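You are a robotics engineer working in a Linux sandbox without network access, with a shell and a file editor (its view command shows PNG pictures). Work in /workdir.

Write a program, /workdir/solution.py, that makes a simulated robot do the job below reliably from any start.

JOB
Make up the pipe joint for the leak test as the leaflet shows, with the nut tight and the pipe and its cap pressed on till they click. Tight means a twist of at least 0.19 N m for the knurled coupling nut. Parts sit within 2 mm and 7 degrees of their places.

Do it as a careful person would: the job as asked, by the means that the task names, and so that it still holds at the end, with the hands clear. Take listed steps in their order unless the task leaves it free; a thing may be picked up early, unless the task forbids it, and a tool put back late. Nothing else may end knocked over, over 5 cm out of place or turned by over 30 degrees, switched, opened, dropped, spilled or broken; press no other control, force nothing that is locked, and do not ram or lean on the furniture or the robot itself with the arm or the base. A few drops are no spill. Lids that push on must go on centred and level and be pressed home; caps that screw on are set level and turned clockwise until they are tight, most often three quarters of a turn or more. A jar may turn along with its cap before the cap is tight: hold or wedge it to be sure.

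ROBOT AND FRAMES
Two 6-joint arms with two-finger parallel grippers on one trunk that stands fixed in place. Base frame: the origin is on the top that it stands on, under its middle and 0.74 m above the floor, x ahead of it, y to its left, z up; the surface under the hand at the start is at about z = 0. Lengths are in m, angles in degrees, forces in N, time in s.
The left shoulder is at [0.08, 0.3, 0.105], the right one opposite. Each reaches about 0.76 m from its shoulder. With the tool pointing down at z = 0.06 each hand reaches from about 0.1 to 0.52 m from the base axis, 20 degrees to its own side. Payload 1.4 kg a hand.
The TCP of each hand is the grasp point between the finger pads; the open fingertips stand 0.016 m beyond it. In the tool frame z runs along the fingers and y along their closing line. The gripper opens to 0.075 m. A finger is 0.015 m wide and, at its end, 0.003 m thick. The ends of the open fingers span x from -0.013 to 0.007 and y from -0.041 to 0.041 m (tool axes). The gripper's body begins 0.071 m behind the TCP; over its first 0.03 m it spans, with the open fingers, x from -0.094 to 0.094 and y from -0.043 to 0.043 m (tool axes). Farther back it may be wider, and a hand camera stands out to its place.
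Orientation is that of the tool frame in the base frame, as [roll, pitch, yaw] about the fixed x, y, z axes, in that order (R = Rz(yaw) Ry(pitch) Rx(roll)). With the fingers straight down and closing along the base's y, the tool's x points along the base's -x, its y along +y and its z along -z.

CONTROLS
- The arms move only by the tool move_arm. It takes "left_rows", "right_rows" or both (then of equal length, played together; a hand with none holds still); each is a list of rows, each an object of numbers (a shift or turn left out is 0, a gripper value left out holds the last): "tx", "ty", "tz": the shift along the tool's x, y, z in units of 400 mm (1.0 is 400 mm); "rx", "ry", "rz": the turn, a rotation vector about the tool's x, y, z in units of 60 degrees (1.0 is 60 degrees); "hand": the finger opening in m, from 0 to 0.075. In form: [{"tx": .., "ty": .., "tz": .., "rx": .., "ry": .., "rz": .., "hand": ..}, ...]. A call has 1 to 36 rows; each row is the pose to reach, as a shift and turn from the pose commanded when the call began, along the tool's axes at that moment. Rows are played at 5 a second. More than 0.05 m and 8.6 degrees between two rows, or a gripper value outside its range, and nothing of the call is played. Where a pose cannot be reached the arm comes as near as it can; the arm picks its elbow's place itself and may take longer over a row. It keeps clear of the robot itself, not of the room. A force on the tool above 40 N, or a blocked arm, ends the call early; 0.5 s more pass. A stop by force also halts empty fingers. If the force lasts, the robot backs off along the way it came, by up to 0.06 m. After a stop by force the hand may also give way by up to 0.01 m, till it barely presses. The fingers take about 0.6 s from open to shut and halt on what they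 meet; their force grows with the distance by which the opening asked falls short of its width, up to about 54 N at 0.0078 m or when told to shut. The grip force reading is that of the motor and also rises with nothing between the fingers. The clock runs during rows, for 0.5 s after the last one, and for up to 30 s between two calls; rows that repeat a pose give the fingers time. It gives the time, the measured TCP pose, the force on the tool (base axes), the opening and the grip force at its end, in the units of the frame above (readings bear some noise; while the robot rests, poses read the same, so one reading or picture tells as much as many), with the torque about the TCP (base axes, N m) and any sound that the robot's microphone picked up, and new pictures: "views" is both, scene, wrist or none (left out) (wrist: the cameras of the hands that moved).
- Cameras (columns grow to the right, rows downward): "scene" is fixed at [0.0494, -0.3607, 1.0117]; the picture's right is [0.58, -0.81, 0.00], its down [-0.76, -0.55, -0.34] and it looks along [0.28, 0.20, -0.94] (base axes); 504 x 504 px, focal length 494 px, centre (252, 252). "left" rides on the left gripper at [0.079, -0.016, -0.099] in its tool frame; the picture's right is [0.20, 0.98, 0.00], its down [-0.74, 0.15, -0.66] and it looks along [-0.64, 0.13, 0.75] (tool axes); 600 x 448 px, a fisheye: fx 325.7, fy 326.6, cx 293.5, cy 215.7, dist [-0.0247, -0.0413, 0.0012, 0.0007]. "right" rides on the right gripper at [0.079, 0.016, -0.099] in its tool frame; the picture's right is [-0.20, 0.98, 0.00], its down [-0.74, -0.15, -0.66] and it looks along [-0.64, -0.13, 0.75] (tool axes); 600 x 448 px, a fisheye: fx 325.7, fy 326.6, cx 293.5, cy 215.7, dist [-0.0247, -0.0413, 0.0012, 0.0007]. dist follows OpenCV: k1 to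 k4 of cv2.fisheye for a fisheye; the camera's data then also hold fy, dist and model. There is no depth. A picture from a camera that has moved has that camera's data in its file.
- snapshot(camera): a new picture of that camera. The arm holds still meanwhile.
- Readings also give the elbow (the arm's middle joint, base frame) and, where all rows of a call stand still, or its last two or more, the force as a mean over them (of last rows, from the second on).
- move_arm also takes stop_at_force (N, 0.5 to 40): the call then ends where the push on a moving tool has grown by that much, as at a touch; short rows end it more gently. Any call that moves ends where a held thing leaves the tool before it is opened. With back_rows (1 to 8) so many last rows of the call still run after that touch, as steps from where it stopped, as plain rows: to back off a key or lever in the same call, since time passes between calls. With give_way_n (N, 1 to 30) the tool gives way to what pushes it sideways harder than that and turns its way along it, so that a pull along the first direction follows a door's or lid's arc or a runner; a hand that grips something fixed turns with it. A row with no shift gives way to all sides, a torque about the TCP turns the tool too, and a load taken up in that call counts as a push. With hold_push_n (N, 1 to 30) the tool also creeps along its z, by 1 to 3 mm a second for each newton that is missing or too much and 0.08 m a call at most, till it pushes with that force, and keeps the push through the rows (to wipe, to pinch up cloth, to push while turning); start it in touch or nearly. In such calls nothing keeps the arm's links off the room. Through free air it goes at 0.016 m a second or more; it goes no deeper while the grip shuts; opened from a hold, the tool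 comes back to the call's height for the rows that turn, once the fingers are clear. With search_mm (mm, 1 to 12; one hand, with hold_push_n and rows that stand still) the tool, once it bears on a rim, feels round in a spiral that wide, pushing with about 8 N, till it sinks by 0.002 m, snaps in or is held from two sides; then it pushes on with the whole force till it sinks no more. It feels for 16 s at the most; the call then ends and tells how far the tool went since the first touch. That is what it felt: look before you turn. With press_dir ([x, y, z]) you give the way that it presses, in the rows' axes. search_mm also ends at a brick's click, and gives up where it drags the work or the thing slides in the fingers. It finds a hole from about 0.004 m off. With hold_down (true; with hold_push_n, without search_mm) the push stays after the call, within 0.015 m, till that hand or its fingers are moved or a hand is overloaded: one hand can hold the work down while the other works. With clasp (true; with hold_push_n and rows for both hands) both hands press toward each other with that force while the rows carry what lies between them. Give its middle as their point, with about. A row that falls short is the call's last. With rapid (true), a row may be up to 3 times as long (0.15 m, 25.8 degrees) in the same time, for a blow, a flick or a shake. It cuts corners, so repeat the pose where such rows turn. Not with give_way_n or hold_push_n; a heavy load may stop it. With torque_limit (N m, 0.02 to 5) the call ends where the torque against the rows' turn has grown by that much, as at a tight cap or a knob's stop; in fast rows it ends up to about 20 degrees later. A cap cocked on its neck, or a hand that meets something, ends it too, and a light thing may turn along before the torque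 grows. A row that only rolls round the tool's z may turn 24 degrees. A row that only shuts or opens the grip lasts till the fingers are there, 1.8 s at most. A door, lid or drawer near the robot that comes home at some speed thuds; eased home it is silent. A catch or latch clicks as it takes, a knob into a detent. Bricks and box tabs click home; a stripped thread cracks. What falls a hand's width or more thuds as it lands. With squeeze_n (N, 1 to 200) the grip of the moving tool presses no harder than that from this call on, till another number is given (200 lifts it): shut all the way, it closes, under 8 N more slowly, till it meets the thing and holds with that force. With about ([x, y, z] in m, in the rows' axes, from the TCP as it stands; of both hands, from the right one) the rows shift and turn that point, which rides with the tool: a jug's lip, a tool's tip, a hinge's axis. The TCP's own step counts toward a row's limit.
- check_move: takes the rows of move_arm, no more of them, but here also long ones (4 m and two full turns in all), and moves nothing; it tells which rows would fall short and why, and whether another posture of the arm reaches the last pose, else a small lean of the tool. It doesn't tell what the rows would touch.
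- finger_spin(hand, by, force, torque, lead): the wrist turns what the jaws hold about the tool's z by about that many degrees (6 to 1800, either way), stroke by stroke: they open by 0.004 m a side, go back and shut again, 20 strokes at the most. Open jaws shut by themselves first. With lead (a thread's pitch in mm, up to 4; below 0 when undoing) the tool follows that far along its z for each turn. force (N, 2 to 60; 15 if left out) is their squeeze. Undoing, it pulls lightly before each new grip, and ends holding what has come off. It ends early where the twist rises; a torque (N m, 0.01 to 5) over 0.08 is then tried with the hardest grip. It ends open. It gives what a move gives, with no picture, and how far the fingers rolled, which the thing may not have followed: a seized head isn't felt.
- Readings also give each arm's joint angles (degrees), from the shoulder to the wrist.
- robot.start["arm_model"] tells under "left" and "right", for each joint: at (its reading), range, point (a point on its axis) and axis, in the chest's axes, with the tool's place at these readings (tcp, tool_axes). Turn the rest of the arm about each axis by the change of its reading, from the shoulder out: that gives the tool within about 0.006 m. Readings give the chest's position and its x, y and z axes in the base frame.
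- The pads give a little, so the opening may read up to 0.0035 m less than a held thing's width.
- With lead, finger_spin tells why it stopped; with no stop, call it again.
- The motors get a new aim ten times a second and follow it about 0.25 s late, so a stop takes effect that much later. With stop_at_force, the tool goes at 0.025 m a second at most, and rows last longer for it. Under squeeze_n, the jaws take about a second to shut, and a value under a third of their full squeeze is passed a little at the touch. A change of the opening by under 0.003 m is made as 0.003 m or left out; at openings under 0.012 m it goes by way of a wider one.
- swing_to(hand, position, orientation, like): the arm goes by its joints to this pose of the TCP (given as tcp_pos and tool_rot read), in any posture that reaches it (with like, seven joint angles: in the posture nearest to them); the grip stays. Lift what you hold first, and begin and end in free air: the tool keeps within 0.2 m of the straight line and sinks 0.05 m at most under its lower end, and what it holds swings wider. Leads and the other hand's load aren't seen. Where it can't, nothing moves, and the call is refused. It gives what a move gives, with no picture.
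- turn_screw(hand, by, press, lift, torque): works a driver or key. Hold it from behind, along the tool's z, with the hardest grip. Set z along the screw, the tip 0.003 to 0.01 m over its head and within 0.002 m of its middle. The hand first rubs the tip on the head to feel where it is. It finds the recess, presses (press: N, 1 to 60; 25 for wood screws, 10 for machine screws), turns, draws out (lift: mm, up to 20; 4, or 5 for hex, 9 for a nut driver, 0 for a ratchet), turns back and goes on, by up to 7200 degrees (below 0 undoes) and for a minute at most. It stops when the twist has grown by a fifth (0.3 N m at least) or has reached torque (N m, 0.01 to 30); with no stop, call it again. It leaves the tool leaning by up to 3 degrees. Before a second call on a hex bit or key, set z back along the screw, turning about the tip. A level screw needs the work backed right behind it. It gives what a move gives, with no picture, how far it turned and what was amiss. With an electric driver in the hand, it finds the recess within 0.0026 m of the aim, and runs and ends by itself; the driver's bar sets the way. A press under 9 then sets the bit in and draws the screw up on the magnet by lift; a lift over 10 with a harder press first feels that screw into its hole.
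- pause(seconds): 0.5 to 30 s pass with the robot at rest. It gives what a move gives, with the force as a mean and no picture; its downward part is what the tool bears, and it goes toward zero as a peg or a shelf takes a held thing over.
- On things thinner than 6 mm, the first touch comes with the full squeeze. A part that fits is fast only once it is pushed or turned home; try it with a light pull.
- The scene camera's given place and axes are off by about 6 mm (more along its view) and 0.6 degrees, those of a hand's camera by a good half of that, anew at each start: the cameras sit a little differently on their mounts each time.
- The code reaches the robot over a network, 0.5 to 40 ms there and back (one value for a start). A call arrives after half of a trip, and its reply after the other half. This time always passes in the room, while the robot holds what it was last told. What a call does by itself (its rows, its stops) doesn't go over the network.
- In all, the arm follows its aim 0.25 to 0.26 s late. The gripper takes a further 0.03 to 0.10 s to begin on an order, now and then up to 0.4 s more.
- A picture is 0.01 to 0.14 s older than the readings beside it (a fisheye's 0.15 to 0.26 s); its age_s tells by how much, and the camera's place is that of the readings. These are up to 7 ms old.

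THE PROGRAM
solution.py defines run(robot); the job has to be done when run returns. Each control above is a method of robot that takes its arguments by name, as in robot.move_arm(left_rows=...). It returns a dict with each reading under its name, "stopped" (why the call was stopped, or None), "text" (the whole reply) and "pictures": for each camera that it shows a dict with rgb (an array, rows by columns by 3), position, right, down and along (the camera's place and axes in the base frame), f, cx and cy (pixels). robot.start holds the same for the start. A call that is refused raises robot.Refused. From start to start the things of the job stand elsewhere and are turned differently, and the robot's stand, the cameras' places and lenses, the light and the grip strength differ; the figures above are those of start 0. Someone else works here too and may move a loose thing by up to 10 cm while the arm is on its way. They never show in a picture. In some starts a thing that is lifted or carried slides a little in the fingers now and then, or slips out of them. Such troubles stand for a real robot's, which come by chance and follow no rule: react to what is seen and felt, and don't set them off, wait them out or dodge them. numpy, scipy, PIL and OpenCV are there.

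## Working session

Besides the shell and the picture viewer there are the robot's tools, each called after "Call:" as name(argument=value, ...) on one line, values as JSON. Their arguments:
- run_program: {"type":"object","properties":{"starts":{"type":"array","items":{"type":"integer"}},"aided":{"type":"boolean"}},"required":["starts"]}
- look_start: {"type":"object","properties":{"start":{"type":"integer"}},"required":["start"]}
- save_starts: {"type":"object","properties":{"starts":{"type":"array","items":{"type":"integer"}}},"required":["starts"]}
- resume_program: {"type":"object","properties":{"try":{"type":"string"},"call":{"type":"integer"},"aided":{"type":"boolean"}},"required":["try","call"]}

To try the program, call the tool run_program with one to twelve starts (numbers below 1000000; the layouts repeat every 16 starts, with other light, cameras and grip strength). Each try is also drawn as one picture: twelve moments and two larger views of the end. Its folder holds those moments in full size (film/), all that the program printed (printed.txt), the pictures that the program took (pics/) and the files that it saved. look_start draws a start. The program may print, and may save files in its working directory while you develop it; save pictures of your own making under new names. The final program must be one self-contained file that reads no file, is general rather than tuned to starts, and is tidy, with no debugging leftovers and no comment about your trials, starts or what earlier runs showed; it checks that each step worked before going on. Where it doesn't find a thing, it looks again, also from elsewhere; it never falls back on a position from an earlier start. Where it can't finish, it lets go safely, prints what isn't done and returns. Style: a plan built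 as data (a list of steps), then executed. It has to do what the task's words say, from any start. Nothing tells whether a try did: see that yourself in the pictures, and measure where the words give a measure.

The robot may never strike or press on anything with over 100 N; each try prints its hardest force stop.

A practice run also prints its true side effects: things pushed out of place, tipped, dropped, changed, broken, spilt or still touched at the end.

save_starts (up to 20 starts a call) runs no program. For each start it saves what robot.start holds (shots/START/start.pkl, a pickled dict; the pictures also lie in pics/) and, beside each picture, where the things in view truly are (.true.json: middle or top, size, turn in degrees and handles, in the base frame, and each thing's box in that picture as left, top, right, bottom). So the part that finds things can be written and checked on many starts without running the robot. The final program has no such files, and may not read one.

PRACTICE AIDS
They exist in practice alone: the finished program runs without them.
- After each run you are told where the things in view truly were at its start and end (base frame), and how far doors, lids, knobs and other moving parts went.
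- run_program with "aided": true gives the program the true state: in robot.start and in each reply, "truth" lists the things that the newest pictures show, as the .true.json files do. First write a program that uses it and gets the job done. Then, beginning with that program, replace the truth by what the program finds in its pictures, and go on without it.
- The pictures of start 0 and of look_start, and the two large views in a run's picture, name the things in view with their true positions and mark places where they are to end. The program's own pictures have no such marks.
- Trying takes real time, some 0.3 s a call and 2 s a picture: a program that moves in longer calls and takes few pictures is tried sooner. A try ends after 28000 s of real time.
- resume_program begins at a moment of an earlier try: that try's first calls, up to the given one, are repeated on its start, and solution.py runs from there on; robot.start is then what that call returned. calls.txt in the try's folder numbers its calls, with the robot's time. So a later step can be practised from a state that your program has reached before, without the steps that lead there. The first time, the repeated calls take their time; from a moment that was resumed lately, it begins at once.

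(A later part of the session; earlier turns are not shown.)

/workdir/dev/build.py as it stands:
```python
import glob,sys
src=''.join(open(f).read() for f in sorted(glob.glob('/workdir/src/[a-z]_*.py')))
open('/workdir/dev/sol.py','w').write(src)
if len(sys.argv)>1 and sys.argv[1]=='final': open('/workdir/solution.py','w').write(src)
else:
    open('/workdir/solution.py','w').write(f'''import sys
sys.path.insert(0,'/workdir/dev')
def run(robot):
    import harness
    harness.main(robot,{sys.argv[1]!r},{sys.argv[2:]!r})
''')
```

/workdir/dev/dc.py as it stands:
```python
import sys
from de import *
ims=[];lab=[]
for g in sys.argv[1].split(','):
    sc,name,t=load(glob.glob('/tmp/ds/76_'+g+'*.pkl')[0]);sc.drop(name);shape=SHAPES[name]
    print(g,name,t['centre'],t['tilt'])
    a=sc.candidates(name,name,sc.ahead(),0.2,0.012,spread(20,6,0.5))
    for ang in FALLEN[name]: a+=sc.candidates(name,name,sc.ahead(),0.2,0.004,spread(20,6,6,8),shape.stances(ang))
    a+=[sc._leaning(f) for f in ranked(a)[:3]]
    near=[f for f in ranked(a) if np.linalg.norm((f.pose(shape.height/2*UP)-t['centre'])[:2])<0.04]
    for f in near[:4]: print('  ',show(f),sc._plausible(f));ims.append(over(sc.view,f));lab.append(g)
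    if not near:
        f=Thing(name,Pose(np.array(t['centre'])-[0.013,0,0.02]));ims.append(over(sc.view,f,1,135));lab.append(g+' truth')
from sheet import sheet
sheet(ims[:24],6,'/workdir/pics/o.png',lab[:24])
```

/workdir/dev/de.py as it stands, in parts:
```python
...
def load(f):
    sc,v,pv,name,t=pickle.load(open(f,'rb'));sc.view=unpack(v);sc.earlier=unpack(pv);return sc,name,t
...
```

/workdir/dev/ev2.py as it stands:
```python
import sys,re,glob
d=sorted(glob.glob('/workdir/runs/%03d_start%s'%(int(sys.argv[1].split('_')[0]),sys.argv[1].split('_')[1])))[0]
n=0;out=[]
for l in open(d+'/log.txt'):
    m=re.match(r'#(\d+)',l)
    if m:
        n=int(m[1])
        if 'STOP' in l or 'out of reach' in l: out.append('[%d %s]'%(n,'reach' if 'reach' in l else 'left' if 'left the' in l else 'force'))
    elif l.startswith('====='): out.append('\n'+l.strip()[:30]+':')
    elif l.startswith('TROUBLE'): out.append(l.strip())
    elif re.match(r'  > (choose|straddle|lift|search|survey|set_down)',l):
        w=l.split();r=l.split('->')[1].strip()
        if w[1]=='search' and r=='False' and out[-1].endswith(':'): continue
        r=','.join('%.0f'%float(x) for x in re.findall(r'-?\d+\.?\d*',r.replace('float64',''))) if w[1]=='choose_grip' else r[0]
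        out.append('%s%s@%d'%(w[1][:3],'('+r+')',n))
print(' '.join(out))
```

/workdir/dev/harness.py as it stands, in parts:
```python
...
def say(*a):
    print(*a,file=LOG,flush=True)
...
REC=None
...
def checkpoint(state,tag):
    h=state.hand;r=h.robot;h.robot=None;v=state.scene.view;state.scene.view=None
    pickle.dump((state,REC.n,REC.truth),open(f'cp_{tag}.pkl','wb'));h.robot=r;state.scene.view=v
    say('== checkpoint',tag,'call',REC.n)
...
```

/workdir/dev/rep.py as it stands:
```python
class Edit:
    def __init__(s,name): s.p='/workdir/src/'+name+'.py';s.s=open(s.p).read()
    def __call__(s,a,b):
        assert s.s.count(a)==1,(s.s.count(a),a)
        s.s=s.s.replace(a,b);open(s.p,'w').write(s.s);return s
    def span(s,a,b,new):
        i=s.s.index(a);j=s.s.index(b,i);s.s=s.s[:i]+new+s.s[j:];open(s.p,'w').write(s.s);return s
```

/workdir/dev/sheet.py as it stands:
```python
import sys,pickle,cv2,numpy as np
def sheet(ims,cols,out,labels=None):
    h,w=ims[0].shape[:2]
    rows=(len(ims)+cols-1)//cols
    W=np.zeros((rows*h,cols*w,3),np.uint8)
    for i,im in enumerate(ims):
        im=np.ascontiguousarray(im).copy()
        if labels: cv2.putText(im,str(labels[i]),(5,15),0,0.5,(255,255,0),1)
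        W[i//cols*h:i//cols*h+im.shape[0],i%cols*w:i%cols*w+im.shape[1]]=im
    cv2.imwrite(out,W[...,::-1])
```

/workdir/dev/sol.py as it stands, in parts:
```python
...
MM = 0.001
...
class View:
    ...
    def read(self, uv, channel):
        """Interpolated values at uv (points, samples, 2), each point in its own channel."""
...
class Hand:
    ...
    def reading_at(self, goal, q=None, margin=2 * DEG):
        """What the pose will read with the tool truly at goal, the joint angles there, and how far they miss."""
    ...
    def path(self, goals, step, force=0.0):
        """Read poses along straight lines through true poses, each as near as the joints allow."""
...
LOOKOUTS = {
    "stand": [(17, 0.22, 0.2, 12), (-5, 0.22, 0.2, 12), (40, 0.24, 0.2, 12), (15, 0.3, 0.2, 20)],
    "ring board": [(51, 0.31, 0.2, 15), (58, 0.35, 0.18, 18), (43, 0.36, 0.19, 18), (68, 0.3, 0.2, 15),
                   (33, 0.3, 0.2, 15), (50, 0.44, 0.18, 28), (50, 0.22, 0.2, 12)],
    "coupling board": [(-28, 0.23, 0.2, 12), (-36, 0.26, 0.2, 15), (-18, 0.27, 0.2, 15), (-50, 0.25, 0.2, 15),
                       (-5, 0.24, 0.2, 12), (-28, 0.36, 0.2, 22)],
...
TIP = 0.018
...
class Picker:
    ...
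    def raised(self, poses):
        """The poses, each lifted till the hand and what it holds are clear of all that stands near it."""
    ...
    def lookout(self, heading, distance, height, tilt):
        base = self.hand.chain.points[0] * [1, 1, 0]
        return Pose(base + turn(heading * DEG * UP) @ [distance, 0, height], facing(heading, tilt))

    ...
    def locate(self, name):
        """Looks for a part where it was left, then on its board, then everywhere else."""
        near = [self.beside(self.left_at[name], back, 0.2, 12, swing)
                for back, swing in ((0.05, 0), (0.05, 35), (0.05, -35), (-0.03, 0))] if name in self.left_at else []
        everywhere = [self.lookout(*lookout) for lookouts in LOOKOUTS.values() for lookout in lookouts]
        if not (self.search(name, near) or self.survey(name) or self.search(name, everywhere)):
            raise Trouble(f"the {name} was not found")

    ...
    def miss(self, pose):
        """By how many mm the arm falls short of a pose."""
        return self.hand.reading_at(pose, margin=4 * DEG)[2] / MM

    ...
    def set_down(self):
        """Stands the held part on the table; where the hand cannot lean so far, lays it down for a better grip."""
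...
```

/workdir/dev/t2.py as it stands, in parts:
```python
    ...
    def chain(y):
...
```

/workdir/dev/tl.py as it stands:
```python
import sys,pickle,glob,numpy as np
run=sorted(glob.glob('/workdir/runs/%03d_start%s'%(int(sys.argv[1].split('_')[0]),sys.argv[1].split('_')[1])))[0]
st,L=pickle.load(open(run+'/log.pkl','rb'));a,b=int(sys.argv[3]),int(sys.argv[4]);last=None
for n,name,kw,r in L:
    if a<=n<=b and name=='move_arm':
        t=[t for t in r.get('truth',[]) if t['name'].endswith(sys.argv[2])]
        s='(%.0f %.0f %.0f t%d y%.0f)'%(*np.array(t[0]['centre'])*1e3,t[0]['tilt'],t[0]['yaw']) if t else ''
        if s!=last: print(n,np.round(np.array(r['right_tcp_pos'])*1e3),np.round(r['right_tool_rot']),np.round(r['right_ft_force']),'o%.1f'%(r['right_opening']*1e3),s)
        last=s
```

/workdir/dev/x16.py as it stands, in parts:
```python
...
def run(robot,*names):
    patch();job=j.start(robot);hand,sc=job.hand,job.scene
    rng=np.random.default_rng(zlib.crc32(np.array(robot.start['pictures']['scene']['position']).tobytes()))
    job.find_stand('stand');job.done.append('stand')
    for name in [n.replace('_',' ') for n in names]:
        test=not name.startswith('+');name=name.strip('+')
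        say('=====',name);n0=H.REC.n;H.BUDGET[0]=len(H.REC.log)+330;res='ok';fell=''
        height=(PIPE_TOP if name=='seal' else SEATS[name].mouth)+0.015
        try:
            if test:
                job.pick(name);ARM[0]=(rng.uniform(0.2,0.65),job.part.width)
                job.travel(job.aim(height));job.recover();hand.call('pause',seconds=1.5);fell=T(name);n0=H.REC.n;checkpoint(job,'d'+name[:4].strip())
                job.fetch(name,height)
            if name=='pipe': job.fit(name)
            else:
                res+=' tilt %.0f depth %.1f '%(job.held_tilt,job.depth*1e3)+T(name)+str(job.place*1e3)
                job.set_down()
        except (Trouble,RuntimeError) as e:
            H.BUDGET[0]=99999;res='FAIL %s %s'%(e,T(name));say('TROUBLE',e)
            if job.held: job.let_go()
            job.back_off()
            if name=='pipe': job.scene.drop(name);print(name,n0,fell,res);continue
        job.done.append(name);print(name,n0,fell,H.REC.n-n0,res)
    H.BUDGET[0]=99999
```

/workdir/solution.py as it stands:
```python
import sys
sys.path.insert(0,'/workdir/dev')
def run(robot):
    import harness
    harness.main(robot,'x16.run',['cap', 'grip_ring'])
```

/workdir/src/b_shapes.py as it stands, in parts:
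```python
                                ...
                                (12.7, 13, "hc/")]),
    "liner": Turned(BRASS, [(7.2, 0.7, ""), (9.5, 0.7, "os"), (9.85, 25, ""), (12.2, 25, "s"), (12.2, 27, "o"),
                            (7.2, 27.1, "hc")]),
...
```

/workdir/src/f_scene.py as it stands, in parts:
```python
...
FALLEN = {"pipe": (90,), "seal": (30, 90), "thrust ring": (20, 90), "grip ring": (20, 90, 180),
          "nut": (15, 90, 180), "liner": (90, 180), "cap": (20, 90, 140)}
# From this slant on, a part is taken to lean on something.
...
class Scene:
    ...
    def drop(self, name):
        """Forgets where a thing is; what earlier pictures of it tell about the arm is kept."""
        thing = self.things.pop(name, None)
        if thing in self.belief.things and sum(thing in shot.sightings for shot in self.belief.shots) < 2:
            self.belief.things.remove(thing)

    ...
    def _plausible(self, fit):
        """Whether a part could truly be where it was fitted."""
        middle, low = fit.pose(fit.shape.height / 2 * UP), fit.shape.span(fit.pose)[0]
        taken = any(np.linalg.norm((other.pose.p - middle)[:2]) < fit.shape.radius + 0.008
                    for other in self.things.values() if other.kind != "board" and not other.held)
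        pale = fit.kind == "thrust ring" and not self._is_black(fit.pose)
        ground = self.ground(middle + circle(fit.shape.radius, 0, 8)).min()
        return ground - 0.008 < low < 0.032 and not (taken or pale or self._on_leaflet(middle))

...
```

```bash
cd /workdir/dev; sed -i 's/return ground - 0.008 < low/return ground - 0.01 < low/' ../src/f_scene.py; python build.py x16.run cap grip_ring; export OMP_NUM_THREADS=1; python tl.py 76_202 liner 915 1030 | cut -c1-100 | awk 'NR%2==1' | head -20; python - <<'EOF'
import cv2
from sheet import sheet
fs=['/workdir/runs/076_start200/ov_%03d.jpg'%n for n in (597,600,639,642)]+['/workdir/runs/076_start202/ov_%03d.jpg'%n for n in (927,965,974,980,983,995,998,1028)]
ims=[cv2.imread(f)[...,::-1] for f in fs]
sheet([i[0:300,250:650] for i in ims],4,'/workdir/pics/o.png',[f[-7:] for f in fs])
EOF
```

```text
915 [387. -59. 195.] [ 180.   39. -145.] [-2.  1. -3.] o32.3 (409 -43 16 t26 y-102)
937 [430. -23.  32.] [ 177.   20. -169.] [-5. -4. -1.] o37.9 
947 [426. -24.  29.] [ 177.   20. -169.] [-0. -0.  0.] o37.9 
```

View /workdir/pics/o.png

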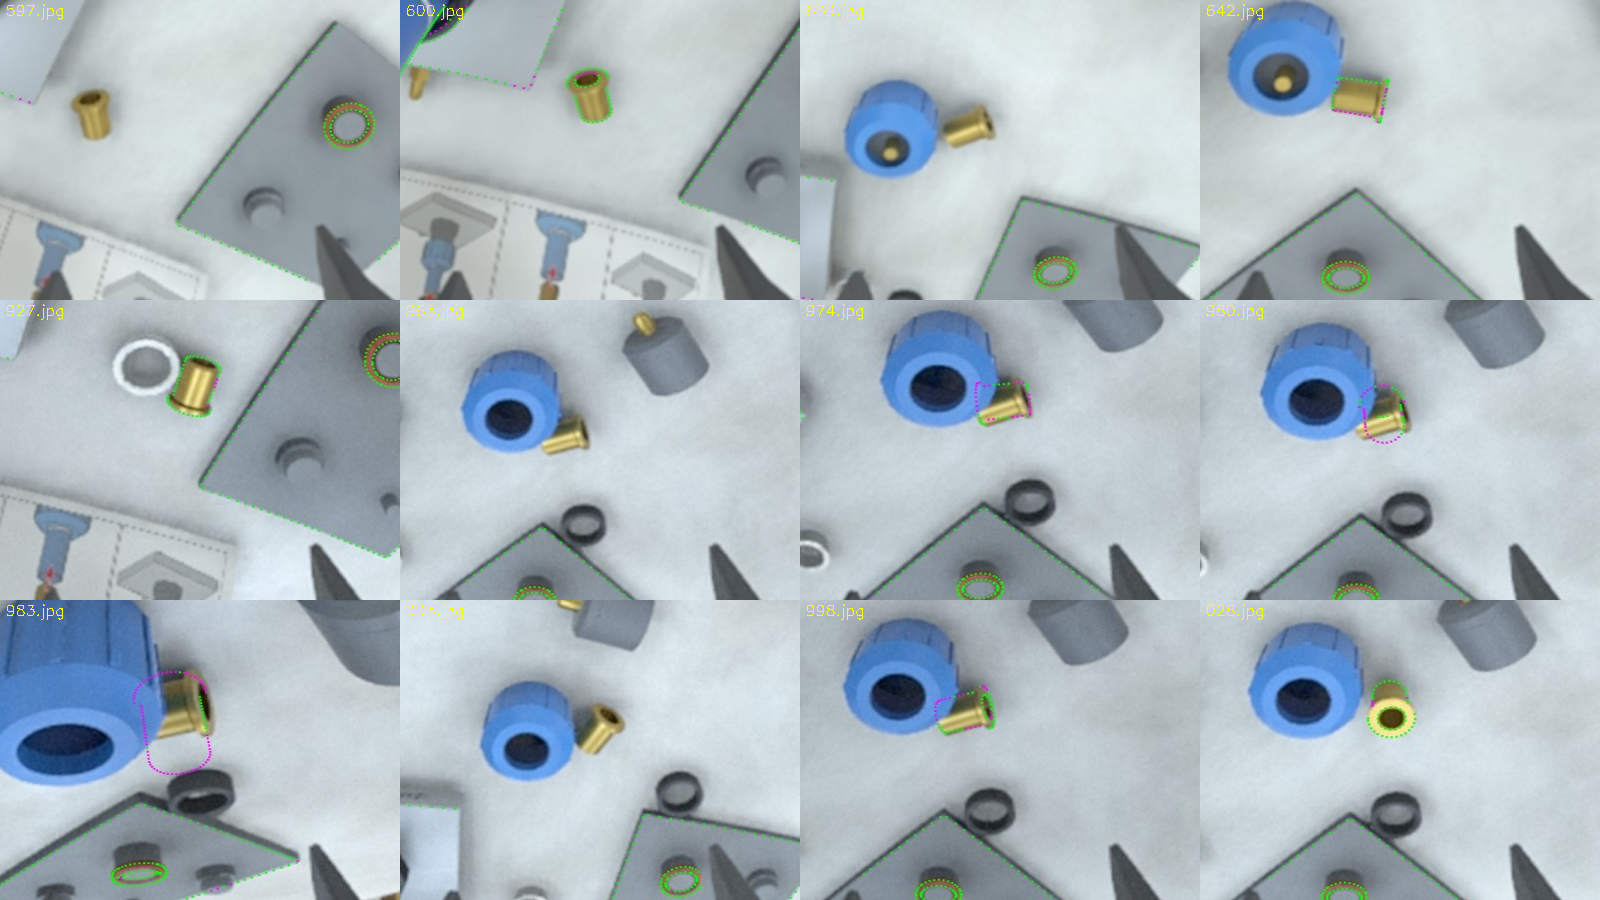

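```bash
cd /workdir/dev; sed -i 's/\[(7.2, 0.7, ""), (9.5, 0.7, "os")/[(7.2, 0.7, "\/hc"), (9.5, 0.7, "os")/' ../src/b_shapes.py; sed -i 's/"liner": (90, 180)/"liner": (84, 180)/' ../src/f_scene.py; python build.py x16.run cap grip_ring; export OMP_NUM_THREADS=1;  python de.py '200_0597*,200_060*,200_0639*,200_0642*,202_092*,202_0995*,202_1028*,201_070*,201_0710*' liner | cut -c1-110; awk 'length>120' ../src/*
```

```text
200_0597_f liner t84 ok [380.26 -97.77   8.39] slant 82 yaw -146 low -2.8 m 0.87/45 3s
200_0600_c liner t84 ok [379.73 -98.03   9.41] slant 82 yaw -147 low -1.7 m 0.87/46 3s
200_0639_f liner t84 none  3s
200_0642_c liner t84 none  3s
201_0707_f liner t1 WRONG [313.47 -49.07  12.48] slant 86 yaw -19 low 1.2 m 1.00/37 3s
201_0710_c liner t1 WRONG [315.17 -47.61   7.8 ] slant 84 yaw -20 low -3.1 m 0.78/36 3s
202_0924_f liner t84 ok [394.05 -40.33  14.96] slant 89 yaw 9 low 2.9 m 0.73/41 3s
202_0927_c liner t84 ok [397.11 -37.73   9.23] slant 89 yaw 9 low -2.7 m 0.78/51 4s
202_0995_f liner t84 none  3s
202_1028_c liner t84 WRONG [199.49 -51.87  11.97] slant 0 yaw 138 low -0.9 m 0.93/51 4s
```

```bash
cd /workdir/dev; export OMP_NUM_THREADS=1; python dc.py 200_0639,200_0642,202_0924 2>&1 | cut -c1-100; sed -i "s/if np.linalg.norm((f.pose(shape.height\/2\*UP)-t\['centre'\])\[:2\])<0.04\]/if f.match>0.4]/" dc.py;  python dc.py 200_0639,200_0642,202_0995,202_0924 2>&1 | cut -c1-100
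```

```text
200_0639 liner [0.201, -0.059, 0.01] 84
   [205.   -58.95   2.51] slant 96 yaw 122 low -11.0 m 0.66/37 False
   [206.21 -58.49   0.6 ] slant 96 yaw 123 low -13.0 m 0.56/40 False
   [205.97 -60.03  15.33] slant 168 yaw -7 low -0.4 m 0.49/31 True
   [202.59 -59.9    6.8 ] slant 79 yaw -55 low -4.9 m 0.50/21 True
200_0642 liner [0.201, -0.059, 0.01] 84
   [201.83 -52.26  15.66] slant 174 yaw 110 low 1.0 m 0.34/24 True
   [213.21 -92.87  14.9 ] slant 165 yaw 26 low -1.2 m 0.31/24 True
   [182.52 -77.49  31.24] slant 0 yaw -80 low 18.4 m 0.28/16 True
202_0924 liner [0.42, -0.04, 0.01] 84
   [394.82 -39.86  13.8 ] slant 89 yaw 8 low 1.9 m 0.70/38 True
   [394.36 -40.13  14.45] slant 89 yaw 9 low 2.4 m 0.56/41 True
   [395.31 -40.83  16.75] slant 93 yaw 179 low 4.0 m 0.57/28 True
   [403.99 -40.97  11.64] slant 82 yaw 12 low 0.5 m 0.47/25 True
200_0639 liner [0.201, -0.059, 0.01] 84
   [205.   -58.95   2.51] slant 96 yaw 122 low -11.0 m 0.66/37 False
   [206.21 -58.49   0.6 ] slant 96 yaw 123 low -13.0 m 0.56/40 False
   [205.97 -60.03  15.33] slant 168 yaw -7 low -0.4 m 0.49/31 True
   [313.23  51.16   6.49] slant 84 yaw -55 low -4.4 m 0.69/11 False
200_0642 liner [0.201, -0.059, 0.01] 84
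   [218.59 -99.19   9.44] slant 92 yaw 104 low -3.3 m 0.57/27 True
   [218.3  -98.34   8.15] slant 87 yaw 93 low -3.4 m 0.57/27 True
   [217.13 -98.82  13.1 ] slant 92 yaw -48 low 0.5 m 0.53/26 True
   [218.24 -99.61  10.77] slant 82 yaw -29 low -0.4 m 0.49/23 True
202_0995 liner [0.42, -0.04, 0.01] 84
   [201.   -62.09  22.93] slant 0 yaw -86 low 10.0 m 0.56/28 True
   [205.9  -53.19  16.61] slant 92 yaw -36 low 4.0 m 0.56/23 True
   [209.47 -58.07  15.21] slant 175 yaw 133 low 0.7 m 0.49/29 True
   [328.11  41.29  18.08] slant 163 yaw -172 low 1.7 m 0.48/20 False
202_0924 liner [0.42, -0.04, 0.01] 84
   [394.82 -39.86  13.8 ] slant 89 yaw 8 low 1.9 m 0.70/38 True
   [394.36 -40.13  14.45] slant 89 yaw 9 low 2.4 m 0.56/41 True
   [395.31 -40.83  16.75] slant 93 yaw 179 low 4.0 m 0.57/28 True
   [403.99 -40.97  11.64] slant 82 yaw 12 low 0.5 m 0.47/25 True
```

View /workdir/pics/o.png

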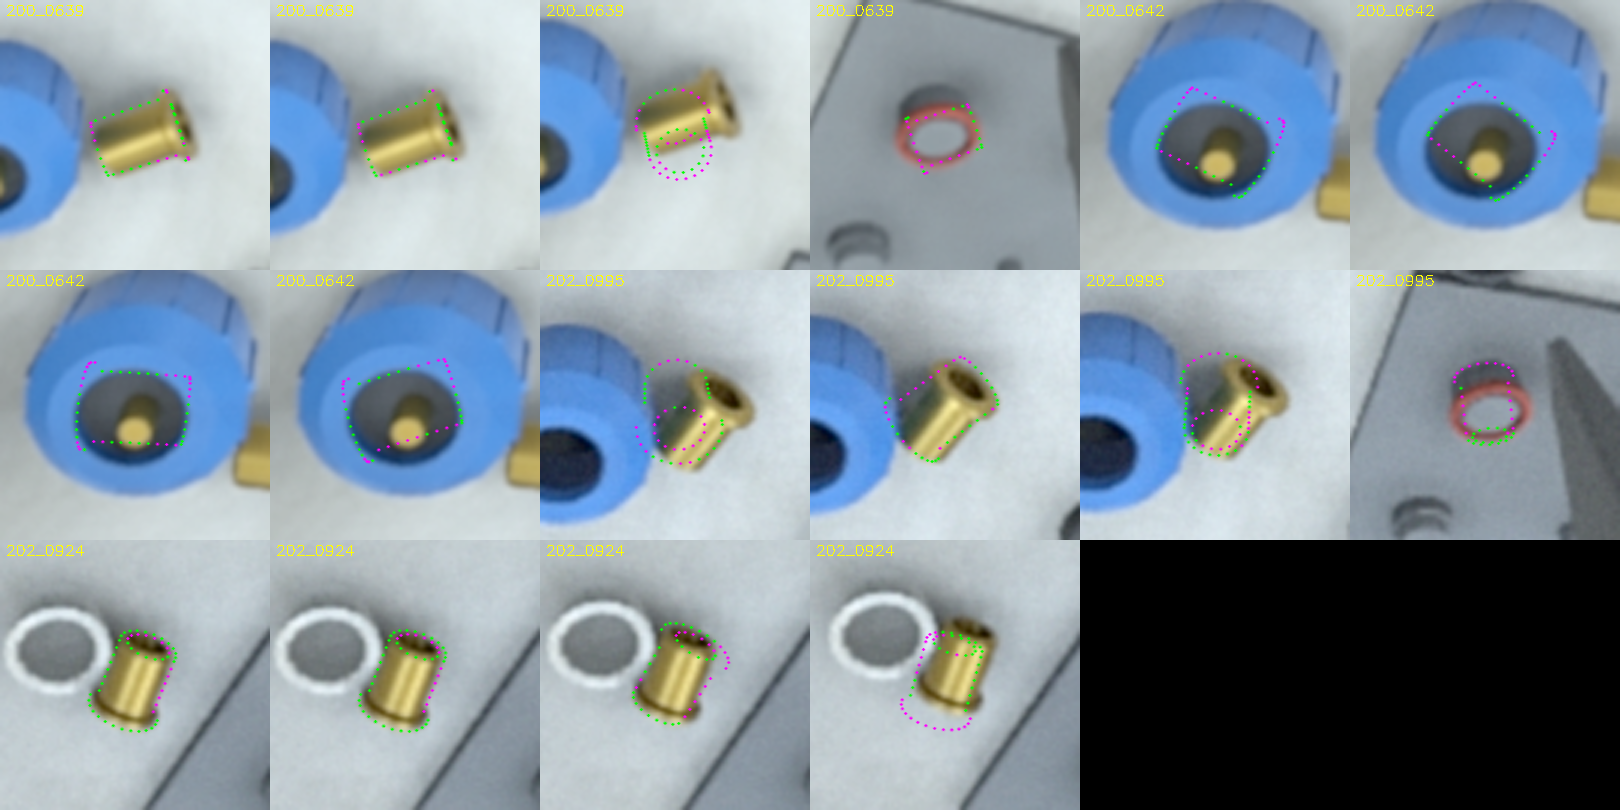

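```bash
cd /workdir/dev; python - <<'EOF'
s=open('x16.py').read()
s=s.replace("        say('=====',name);","        job.done=[n for n in job.done if n!=name]\n        say('=====',name);")
s=s.replace("                job.set_down()\n","                job.set_down();job.locate(name)\n")
s=s.replace("checkpoint(job,'d'+name[:4].strip())","checkpoint(job,'d%d'%n0)")
s=s.replace("len(H.REC.log)+330","len(H.REC.log)+260")
s=s.replace("if name=='pipe': job.scene.drop(name);print","if name=='pipe': job.scene.drop(name);print")
open('x16.py','w').write(s)
EOF
python build.py x16.run +pipe cap cap grip_ring grip_ring grip_ring
```

```text
(no output)
```

Call:
run_program(starts=[201,203], aided=true)

```text
start 201: the program ran to its end; ended at 2492 s after 995 calls; force stops 0; side effects: none; picture: runs/077_start201/film.png
truly, at the start (base frame, m): fitting stand middle [0.38, -0.2, 0.043], turned -90.0 degrees; rubber seal middle [0.35, 0.04, 0.023], turned -90.0 degrees; thrust ring middle [0.35, 0.12, 0.022], turned -90.0 degrees; grip ring middle [0.44, 0.04, 0.023], turned -90.0 degrees; pipe liner middle [0.44, 0.12, 0.022], turned -90.0 degrees; marked pipe middle [0.444, -0.514, 0.068], turned -88.0 degrees; knurled coupling nut middle [0.433, -0.436, 0.029], turned 16.0 degrees; push-on cap middle [0.388, -0.532, 0.031], turned 94.0 degrees; coupling board middle [0.393, -0.476, 0.014], turned -88.0 degrees; ring board middle [0.395, 0.08, 0.012], turned -90.0 degrees
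truly, at the end (base frame, m): fitting stand middle [0.38, -0.2, 0.043], turned -90.0 degrees; rubber seal middle [0.35, 0.04, 0.023], turned -90.0 degrees; thrust ring middle [0.35, 0.12, 0.022], turned -90.0 degrees; grip ring middle [0.286, -0.063, 0.017], turned 122.0 degrees; pipe liner middle [0.44, 0.12, 0.022], turned -90.0 degrees; marked pipe middle [0.367, -0.2, 0.1], turned -33.0 degrees; knurled coupling nut middle [0.433, -0.436, 0.029], turned 16.0 degrees; push-on cap middle [0.218, -0.26, 0.02], turned -80.0 degrees; ring board middle [0.395, 0.08, 0.012], turned -90.0 degrees; pipe joint leaflet middle [0.621, -0.234, 0.133], turned -93.0 degrees; coupling board middle [0.393, -0.476, 0.014], turned -88.0 degrees
pipe 15  50 ok
cap 85 (218 -260 20 t90) 95 FAIL the cap was not found (218 -260 20 t90)
cap 180  97 FAIL the cap was not found (218 -260 20 t90)
grip ring 312 (276 -93 7 t180) 159 ok tilt 5 depth 17.8 (362 -202 180 t14)[ -2.69   0.16 174.89]
grip ring 497 (286 -63 17 t98) 237 FAIL budget (286 -63 17 t98)
grip ring 734  263 FAIL budget (286 -63 17 t98)

start 203: the program ran to its end; ended at 1513 s after 705 calls; force stops 0; side effects: none; picture: runs/077_start203/film.png
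truly, at the start (base frame, m): fitting stand middle [0.38, -0.2, 0.043], turned -90.0 degrees; rubber seal middle [0.35, 0.04, 0.023], turned -90.0 degrees; thrust ring middle [0.35, 0.12, 0.022], turned -90.0 degrees; grip ring middle [0.44, 0.04, 0.023], turned -90.0 degrees; pipe liner middle [0.453, 0.136, 0.022], turned -65.0 degrees; marked pipe middle [0.425, -0.511, 0.068], turned -69.0 degrees; knurled coupling nut middle [0.359, -0.529, 0.029], turned 3.0 degrees; push-on cap middle [0.339, -0.44, 0.031], turned 56.0 degrees; coupling board middle [0.364, -0.491, 0.014], turned -69.0 degrees; ring board middle [0.395, 0.08, 0.012], turned -90.0 degrees
truly, at the end (base frame, m): fitting stand middle [0.38, -0.2, 0.043], turned -90.0 degrees; rubber seal middle [0.35, 0.04, 0.023], turned -90.0 degrees; thrust ring middle [0.35, 0.12, 0.022], turned -90.0 degrees; grip ring middle [0.461, -0.185, 0.015], turned 64.0 degrees; pipe liner middle [0.453, 0.136, 0.022], turned -65.0 degrees; marked pipe middle [0.367, -0.2, 0.1], turned -23.0 degrees; knurled coupling nut middle [0.359, -0.529, 0.029], turned 3.0 degrees; push-on cap middle [0.212, -0.073, 0.023], turned -5.0 degrees; coupling board middle [0.364, -0.491, 0.014], turned -69.0 degrees; ring board middle [0.395, 0.08, 0.012], turned -90.0 degrees; pipe joint leaflet middle [0.607, -0.199, 0.133], turned -90.0 degrees
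pipe 15  53 ok
cap 88 (277 -296 19 t137) 93 ok tilt 15 depth 4.4 (367 -199 198 t1)[ -0.02   1.4  175.48]
cap 201 (238 -135 19 t137) 87 ok tilt 15 depth 3.7 (367 -198 199 t1)[ -0.7    1.7  177.27]
grip ring 317 (422 -26 7 t0) 32 FAIL the grip ring slipped out (461 -185 15 t143)
grip ring 349  204 FAIL the grip ring could not be picked up (461 -185 15 t143)
grip ring 553  152 FAIL the grip ring could not be picked up (461 -185 15 t143)
```

```bash
cd /workdir/dev; python ev2.py 77_201 | cut -c1-1300; python ev2.py 77_203 | cut -c1-1300
```

```text
===== pipe: sur(T)@21 cho(0,15)@21 str(T)@30 lif(T)@34 
===== cap: cho(0,15)@65 str(T)@74 lif(T)@78 sea(F)@97 sur(F)@115 sea(F)@178 TROUBLE the cap was not found 
===== cap: sur(F)@214 sea(F)@275 TROUBLE the cap was not found 
===== grip ring: sur(T)@283 cho(0,20)@283 str(T)@301 lif(T)@305 sea(T)@321 cho(0,38)@321 str(F)@330 sea(T)@339 cho(-30,38)@339 str(F)@351 sea(T)@360 cho(-60,38)@360 str(T)@375 lif(T)@379 set(N)@386 sea(T)@395 cho(-55,38)@395 str(F)@401 sea(T)@413 cho(126,-38)@413 str(T)@425 lif(T)@429 set(N)@436 sea(T)@442 cho(30,15)@442 str(T)@451 lif(T)@455 set(N)@465 sea(T)@471 
===== grip ring: cho(0,15)@471 str(T)@486 lif(T)@490 sea(T)@509 cho(-64,-30)@509 str(F)@512 sea(F)@530 sur(F)@551 sea(T)@599 cho(-6,38)@599 str(F)@602 sea(F)@623 sur(F)@644 sea(T)@656 cho(77,38)@656 str(F)@659 sea(F)@677 sur(F)@698 TROUBLE budget 
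===== grip ring: sea(T)@740 cho(-33,38)@740 str(F)@744 sea(F)@765 sur(F)@786 sea(T)@826 cho(57,-30)@826 str(F)@829 sea(T)@841 cho(-60,38)@841 str(F)@845 sea(T)@863 cho(-34,38)@863 str(F)@866 sea(F)@887 sur(F)@908 sea(T)@917 cho(21,38)@917 str(F)@920 sea(F)@941 sur(F)@963 sea(T)@978 cho(57,-30)@978 str(F)@981 TROUBLE budget

===== pipe: sur(T)@21 cho(0,15)@21 str(T)@30 lif(T)@34 
===== cap: cho(0,15)@68 str(T)@77 lif(T)@81 sea(T)@94 cho(-47,38)@94 str(T)@106 lif(T)@110 set(N)@117 sea(T)@123 cho(-89,38)@123 str(T)@133 lif(T)@137 set(N)@144 sea(T)@151 cho(0,15)@151 str(T)@160 lif(T)@164 set(N)@174 sea(T)@181 
===== cap: cho(0,15)@181 str(T)@190 lif(T)@194 sea(T)@207 cho(69,-38)@207 str(T)@216 lif(T)@220 set(N)@227 sea(T)@233 cho(-89,38)@233 str(T)@242 lif(T)@246 set(N)@253 sea(T)@259 cho(0,15)@259 str(T)@268 lif(T)@272 set(N)@282 sea(T)@288 
===== grip ring: sur(T)@297 cho(0,25)@297 str(T)@306 lif(T)@310 sea(T)@323 cho(0,15)@323 str(T)@338 lif(T)@342 TROUBLE the grip ring slipped out 
===== grip ring: sea(T)@365 cho(-25,38)@365 str(F)@368 sea(F)@383 sur(F)@404 sea(T)@413 cho(79,38)@413 str(F)@416 sea(F)@434 sur(F)@455 sea(T)@464 cho(-37,38)@464 str(F)@467 sea(T)@476 cho(-4,38)@476 str(F)@479 sea(T)@500 cho(-8,38)@500 str(F)@503 sea(T)@512 cho(22,38)@512 str(F)@515 sea(T)@530 cho(-5,38)@530 str(F)@533 sea(T)@545 cho(-55,-30)@545 str(F)@548 TROUBLE the grip ring could not be picked up 
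===== grip ring: sea(T)@571 cho(21,38)@571 str(F)@574 sea(T)@589 cho(-4,38)@589 str(F)@592 sea(T)@601 cho(19,38)@601 str(F)@604 sea(T)@613 cho(-36,38)@613 str(F)@616 sea(T)@637 cho(-37,38)@637 str(F)@640 sea(T)@655 cho(22,38)@655 str(F)@658 sea(T)@685 cho(131,-38)@685 str(F)@688 sea(T)@697 cho(-8,38)@697 str(F)@700 TROUBLE the grip ring could not be picked up
```

```bash
cd /workdir/dev; python build.py final; python - <<'EOF'
import cv2,glob
from sheet import sheet
def near(r,n):
    fs=sorted(glob.glob('/workdir/runs/%s/ov_*.jpg'%r));return min(fs,key=lambda f:abs(int(f[-7:-4])-n))
fs=[near('077_start201',n) for n in (88,91,94,97,506,509,599,656)]+[near('077_start203',n) for n in (343,352,365,413)]
ims=[cv2.resize(cv2.imread(f)[...,::-1],None,fx=.58,fy=.58,interpolation=cv2.INTER_AREA) for f in fs]
sheet(ims,3,'/workdir/pics/o.png',[f[-14:] for f in fs])
EOF
awk '/^#338 /,/^#349 /' ../runs/077_start203/log.txt | cut -c1-220 | grep -v pause
```

```text
#338 snapshot  {'camera': 'right'}  t None None F None T None o None None taken
    look stand:0.72/12 seal:0.78/126 liner:0.67/13 grip r:0.66/97 
  > straddle grip ring 0 15 -> True
#339 move_arm 4 {} hand 0.0000 t 610.9 [0.423, -0.0313, 0.0273] F [1.0, -0.1, 0.7] T [0.01, 0.0, 0.03] o 0.0296 50.7 
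#340 move_arm 18 {}  t 615.0 [0.4229, -0.0326, 0.0535] F [-0.1, 0.2, -0.2] T [-0.02, 0.03, 0.01] o 0.0296 50.1 
#342 snapshot  {'camera': 'right'}  t None None F None T None o None None taken
    look grip r:0.63/93 HELD grip ring loc [ 5.   -0.06 26.78] tilt 0.3 foot [105.64 147.95  26.78] T(421 -27 z26 t0 y-97)
  > lift grip ring -> True
  > pick grip ring -> None
#343 move_arm 14 {}  t 618.9 [0.4055, -0.0812, 0.1779] F [2.0, 1.9, 0.1] T [0.0, -0.01, 0.04] o 0.0 39.2 heard: thud | stopped in row 7 (right hand): the held thing left the tool; the commanded pose is now the measured o
#346 snapshot  {'camera': 'right'}  t None None F None T None o None None taken
    look pipe:0.81/30 grip r:0.20/30 HELD grip ring loc [ 5.03 -0.06 26.77] tilt 1.4 foot [ 74.83 108.92 152.28] T(461 -185 z-1 t143 y64)
TROUBLE the grip ring slipped out
#347 move_arm 4 {} hand 0.0464 t 623.8 [0.4054, -0.0807, 0.1776] F [0.8, -0.8, 0.2] T [-0.03, -0.03, 0.02] o 0.0463 0.0 
#348 move_arm 5 {}  t 625.4 [0.4073, -0.083, 0.2048] F [2.0, 1.2, 1.9] T [0.0, 0.06, -0.02] o 0.0463 0.0 
#349 move_arm 4 {} hand 0.0750 t 626.9 [0.4083, -0.0825, 0.207] F [1.1, 1.4, 0.5] T [0.0, 0.01, -0.01] o 0.0749 0.1 
```

View /workdir/pics/o.png

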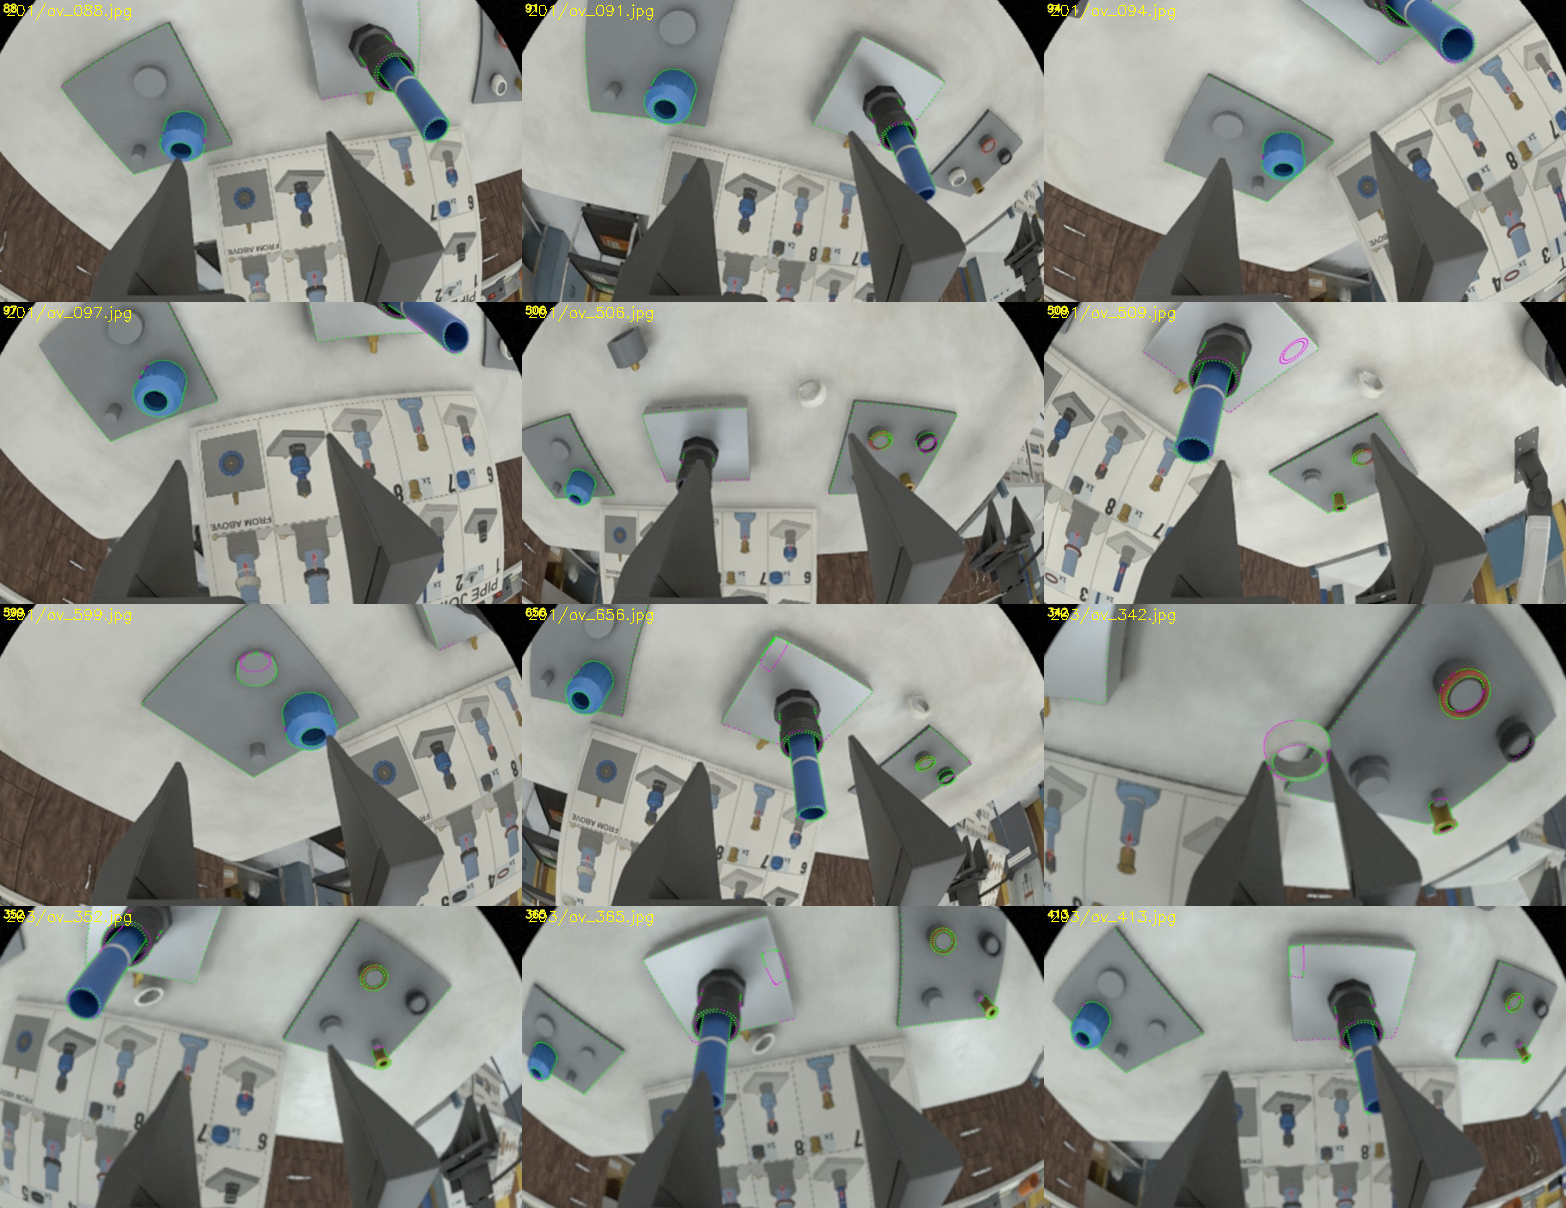

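```bash
cd /workdir/dev; cat > /tmp/e6.py <<'EOF'
import sys; sys.path.insert(0,'/workdir/dev')
import rep
E=rep.Edit('g_job')
E('''(-28, 0.36, 0.2, 22)],
}''','''(-28, 0.36, 0.2, 22)],
    "near the arm": [(15, 0.19, 0.2, -5), (-35, 0.19, 0.2, -5), (60, 0.2, 0.2, -5)],
}''')
E('''        return 4 < self.held_tilt < 50 and (self.held == "seal" or self.depth > self.part.depth - 6 * MM)''',
'''        deepest = TIP + 5 * MM if self.held == "grip ring" else np.inf
        return 4 < self.held_tilt < 50 and (self.held == "seal" or self.part.depth - 6 * MM < self.depth < deepest)''')
EOF
python /tmp/e6.py; python build.py final; awk 'length>120' ../solution.py; python - <<'EOF'
import harness as H,glob,pickle
from harness import *
job,_,_=pickle.load(open(sorted(glob.glob('/workdir/runs/077_start201/cp_d*.pkl'))[0],'rb'))
for l in LOOKOUTS['near the arm']:
    p=next(job.raised([job.lookout(*l)]));print(l,p.p*1e3,job.miss(p),np.degrees(job.hand.reading_at(p)[1]))
EOF
python -m pyflakes ../solution.py 2>&1 | head; python -c "import ast;ast.parse(open('/workdir/solution.py').read())"
```

```text
(15, 0.19, 0.2, -5) [ 243.43 -250.92  200.  ] 32.1207774443671 [14.97 -8.55 94.33 86.   91.22 -5.43]
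(-35, 0.19, 0.2, -5) [ 215.54 -409.08  200.  ] 31.842984369813117 [-33.33  -8.74  94.45  86.    92.22  -3.79]
(60, 0.2, 0.2, -5) [ 159.9  -126.89  200.  ] 31.2693161378513 [58.79 -7.19 92.45 86.   90.47 -6.56]
python3.13: No module named pyflakes
<stdin>:3: DeprecationWarning: Pickle, copy, and deepcopy support will be removed from itertools in Python 3.14.
```

```bash
cd /workdir/dev; python - <<'EOF' 2>/dev/null
import harness as H,glob,pickle
from harness import *
job,_,_=pickle.load(open(sorted(glob.glob('/workdir/runs/077_start201/cp_d*.pkl'))[0],'rb'))
for l in [(15,0.22,0.2,12)]+[(15,d,h,t) for d in (0.13,0.16) for h in (0.15,0.2) for t in (0,5,10)]:
    p=next(job.raised([job.lookout(*l)]));c=p@job.hand.belief.mount
    a=np.radians(36);ray=c.R@[0,-np.sin(a),np.cos(a)];g=c.p-ray*c.p[2]/ray[2]
    print(l,p.p*1e3,'miss %.1f'%job.miss(p),np.degrees(job.hand.reading_at(p)[1]),'nearest seen %.0f'%(1e3*np.linalg.norm((g-job.hand.chain.points[0])[:2])),'cam',c.p*1e3)
EOF
```

```text
(15, 0.22, 0.2, 12) [ 272.4  -243.16  200.  ] miss 0.0 [14.21 -8.78 94.1  78.99 90.04 -6.03] nearest seen 208 cam [ 174.39 -252.95  283.27]
(15, 0.13, 0.15, 0) [ 185.47 -266.45  150.  ] miss 0.0 [ 14.14 -19.72 114.7   81.5   90.19  -6.2 ] nearest seen 74 cam [ 106.23 -271.21  251.66]
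(15, 0.13, 0.15, 5) [ 185.47 -266.45  150.  ] miss 0.0 [ 14.08 -24.19 116.65  79.03  90.13  -6.23] nearest seen 86 cam [  97.96 -273.43  244.49]
(15, 0.13, 0.15, 10) [ 185.47 -266.45  150.  ] miss 0.0 [ 14.   -28.76 118.72  76.55  90.05  -6.26] nearest seen 99 cam [  90.32 -275.48  236.61]
(15, 0.13, 0.2, 0) [ 185.47 -266.45  200.  ] miss 37.8 [ 15.03 -26.03 105.58  86.    91.3   -5.26] nearest seen 78 cam [ 106.23 -271.21  301.66]
(15, 0.13, 0.2, 5) [ 185.47 -266.45  200.  ] miss 24.9 [ 14.56 -26.1  105.56  86.    90.81  -5.71] nearest seen 95 cam [  97.96 -273.43  294.49]
(15, 0.13, 0.2, 10) [ 185.47 -266.45  200.  ] miss 12.0 [ 13.98 -26.18 105.51  86.    90.16  -6.26] nearest seen 111 cam [  90.32 -275.48  286.61]
(15, 0.16, 0.15, 0) [ 214.45 -258.69  152.1 ] miss 0.0 [ 14.24 -13.19 109.69  79.9   90.19  -6.1 ] nearest seen 104 cam [ 135.21 -263.45  253.76]
(15, 0.16, 0.15, 5) [ 214.45 -258.69  152.1 ] miss 0.0 [ 14.19 -17.63 112.16  76.89  90.13  -6.11] nearest seen 116 cam [ 126.93 -265.67  246.59]
(15, 0.16, 0.15, 10) [ 214.45 -258.69  152.1 ] miss 0.0 [ 14.14 -22.18 114.74  73.86  90.07  -6.12] nearest seen 129 cam [ 119.3  -267.71  238.71]
(15, 0.16, 0.2, 0) [ 214.45 -258.69  200.  ] miss 25.9 [ 14.72 -16.6  100.18  86.    90.92  -5.6 ] nearest seen 108 cam [ 135.21 -263.45  301.66]
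(15, 0.16, 0.2, 5) [ 214.45 -258.69  200.  ] miss 12.9 [ 14.25 -16.65 100.15  86.    90.33  -6.04] nearest seen 124 cam [ 126.93 -265.67  294.49]
(15, 0.16, 0.2, 10) [ 214.45 -258.69  200.  ] miss 0.1 [ 14.02 -19.22 101.63  84.04  90.04  -6.23] nearest seen 141 cam [ 119.3  -267.71  286.61]
```

```bash
cd /workdir/dev; sed -i 's/"near the arm": .*/"near the arm": [(15, 0.15, 0.15, 0), (-35, 0.15, 0.15, 0), (60, 0.15, 0.15, 0)],/' ../src/g_job.py; python build.py final; grep -n '"near the arm"' ../solution.py; awk 'length>120' ../solution.py; python -c "
import importlib.util
s=importlib.util.spec_from_file_location('s','/workdir/solution.py');m=importlib.util.module_from_spec(s);s.loader.exec_module(m);print(len(m.PLAN))"; cp ../solution.py sol78.py; cp -r ../src src78
```

```text
1251:    "near the arm": [(15, 0.15, 0.15, 0), (-35, 0.15, 0.15, 0), (60, 0.15, 0.15, 0)],
10
```

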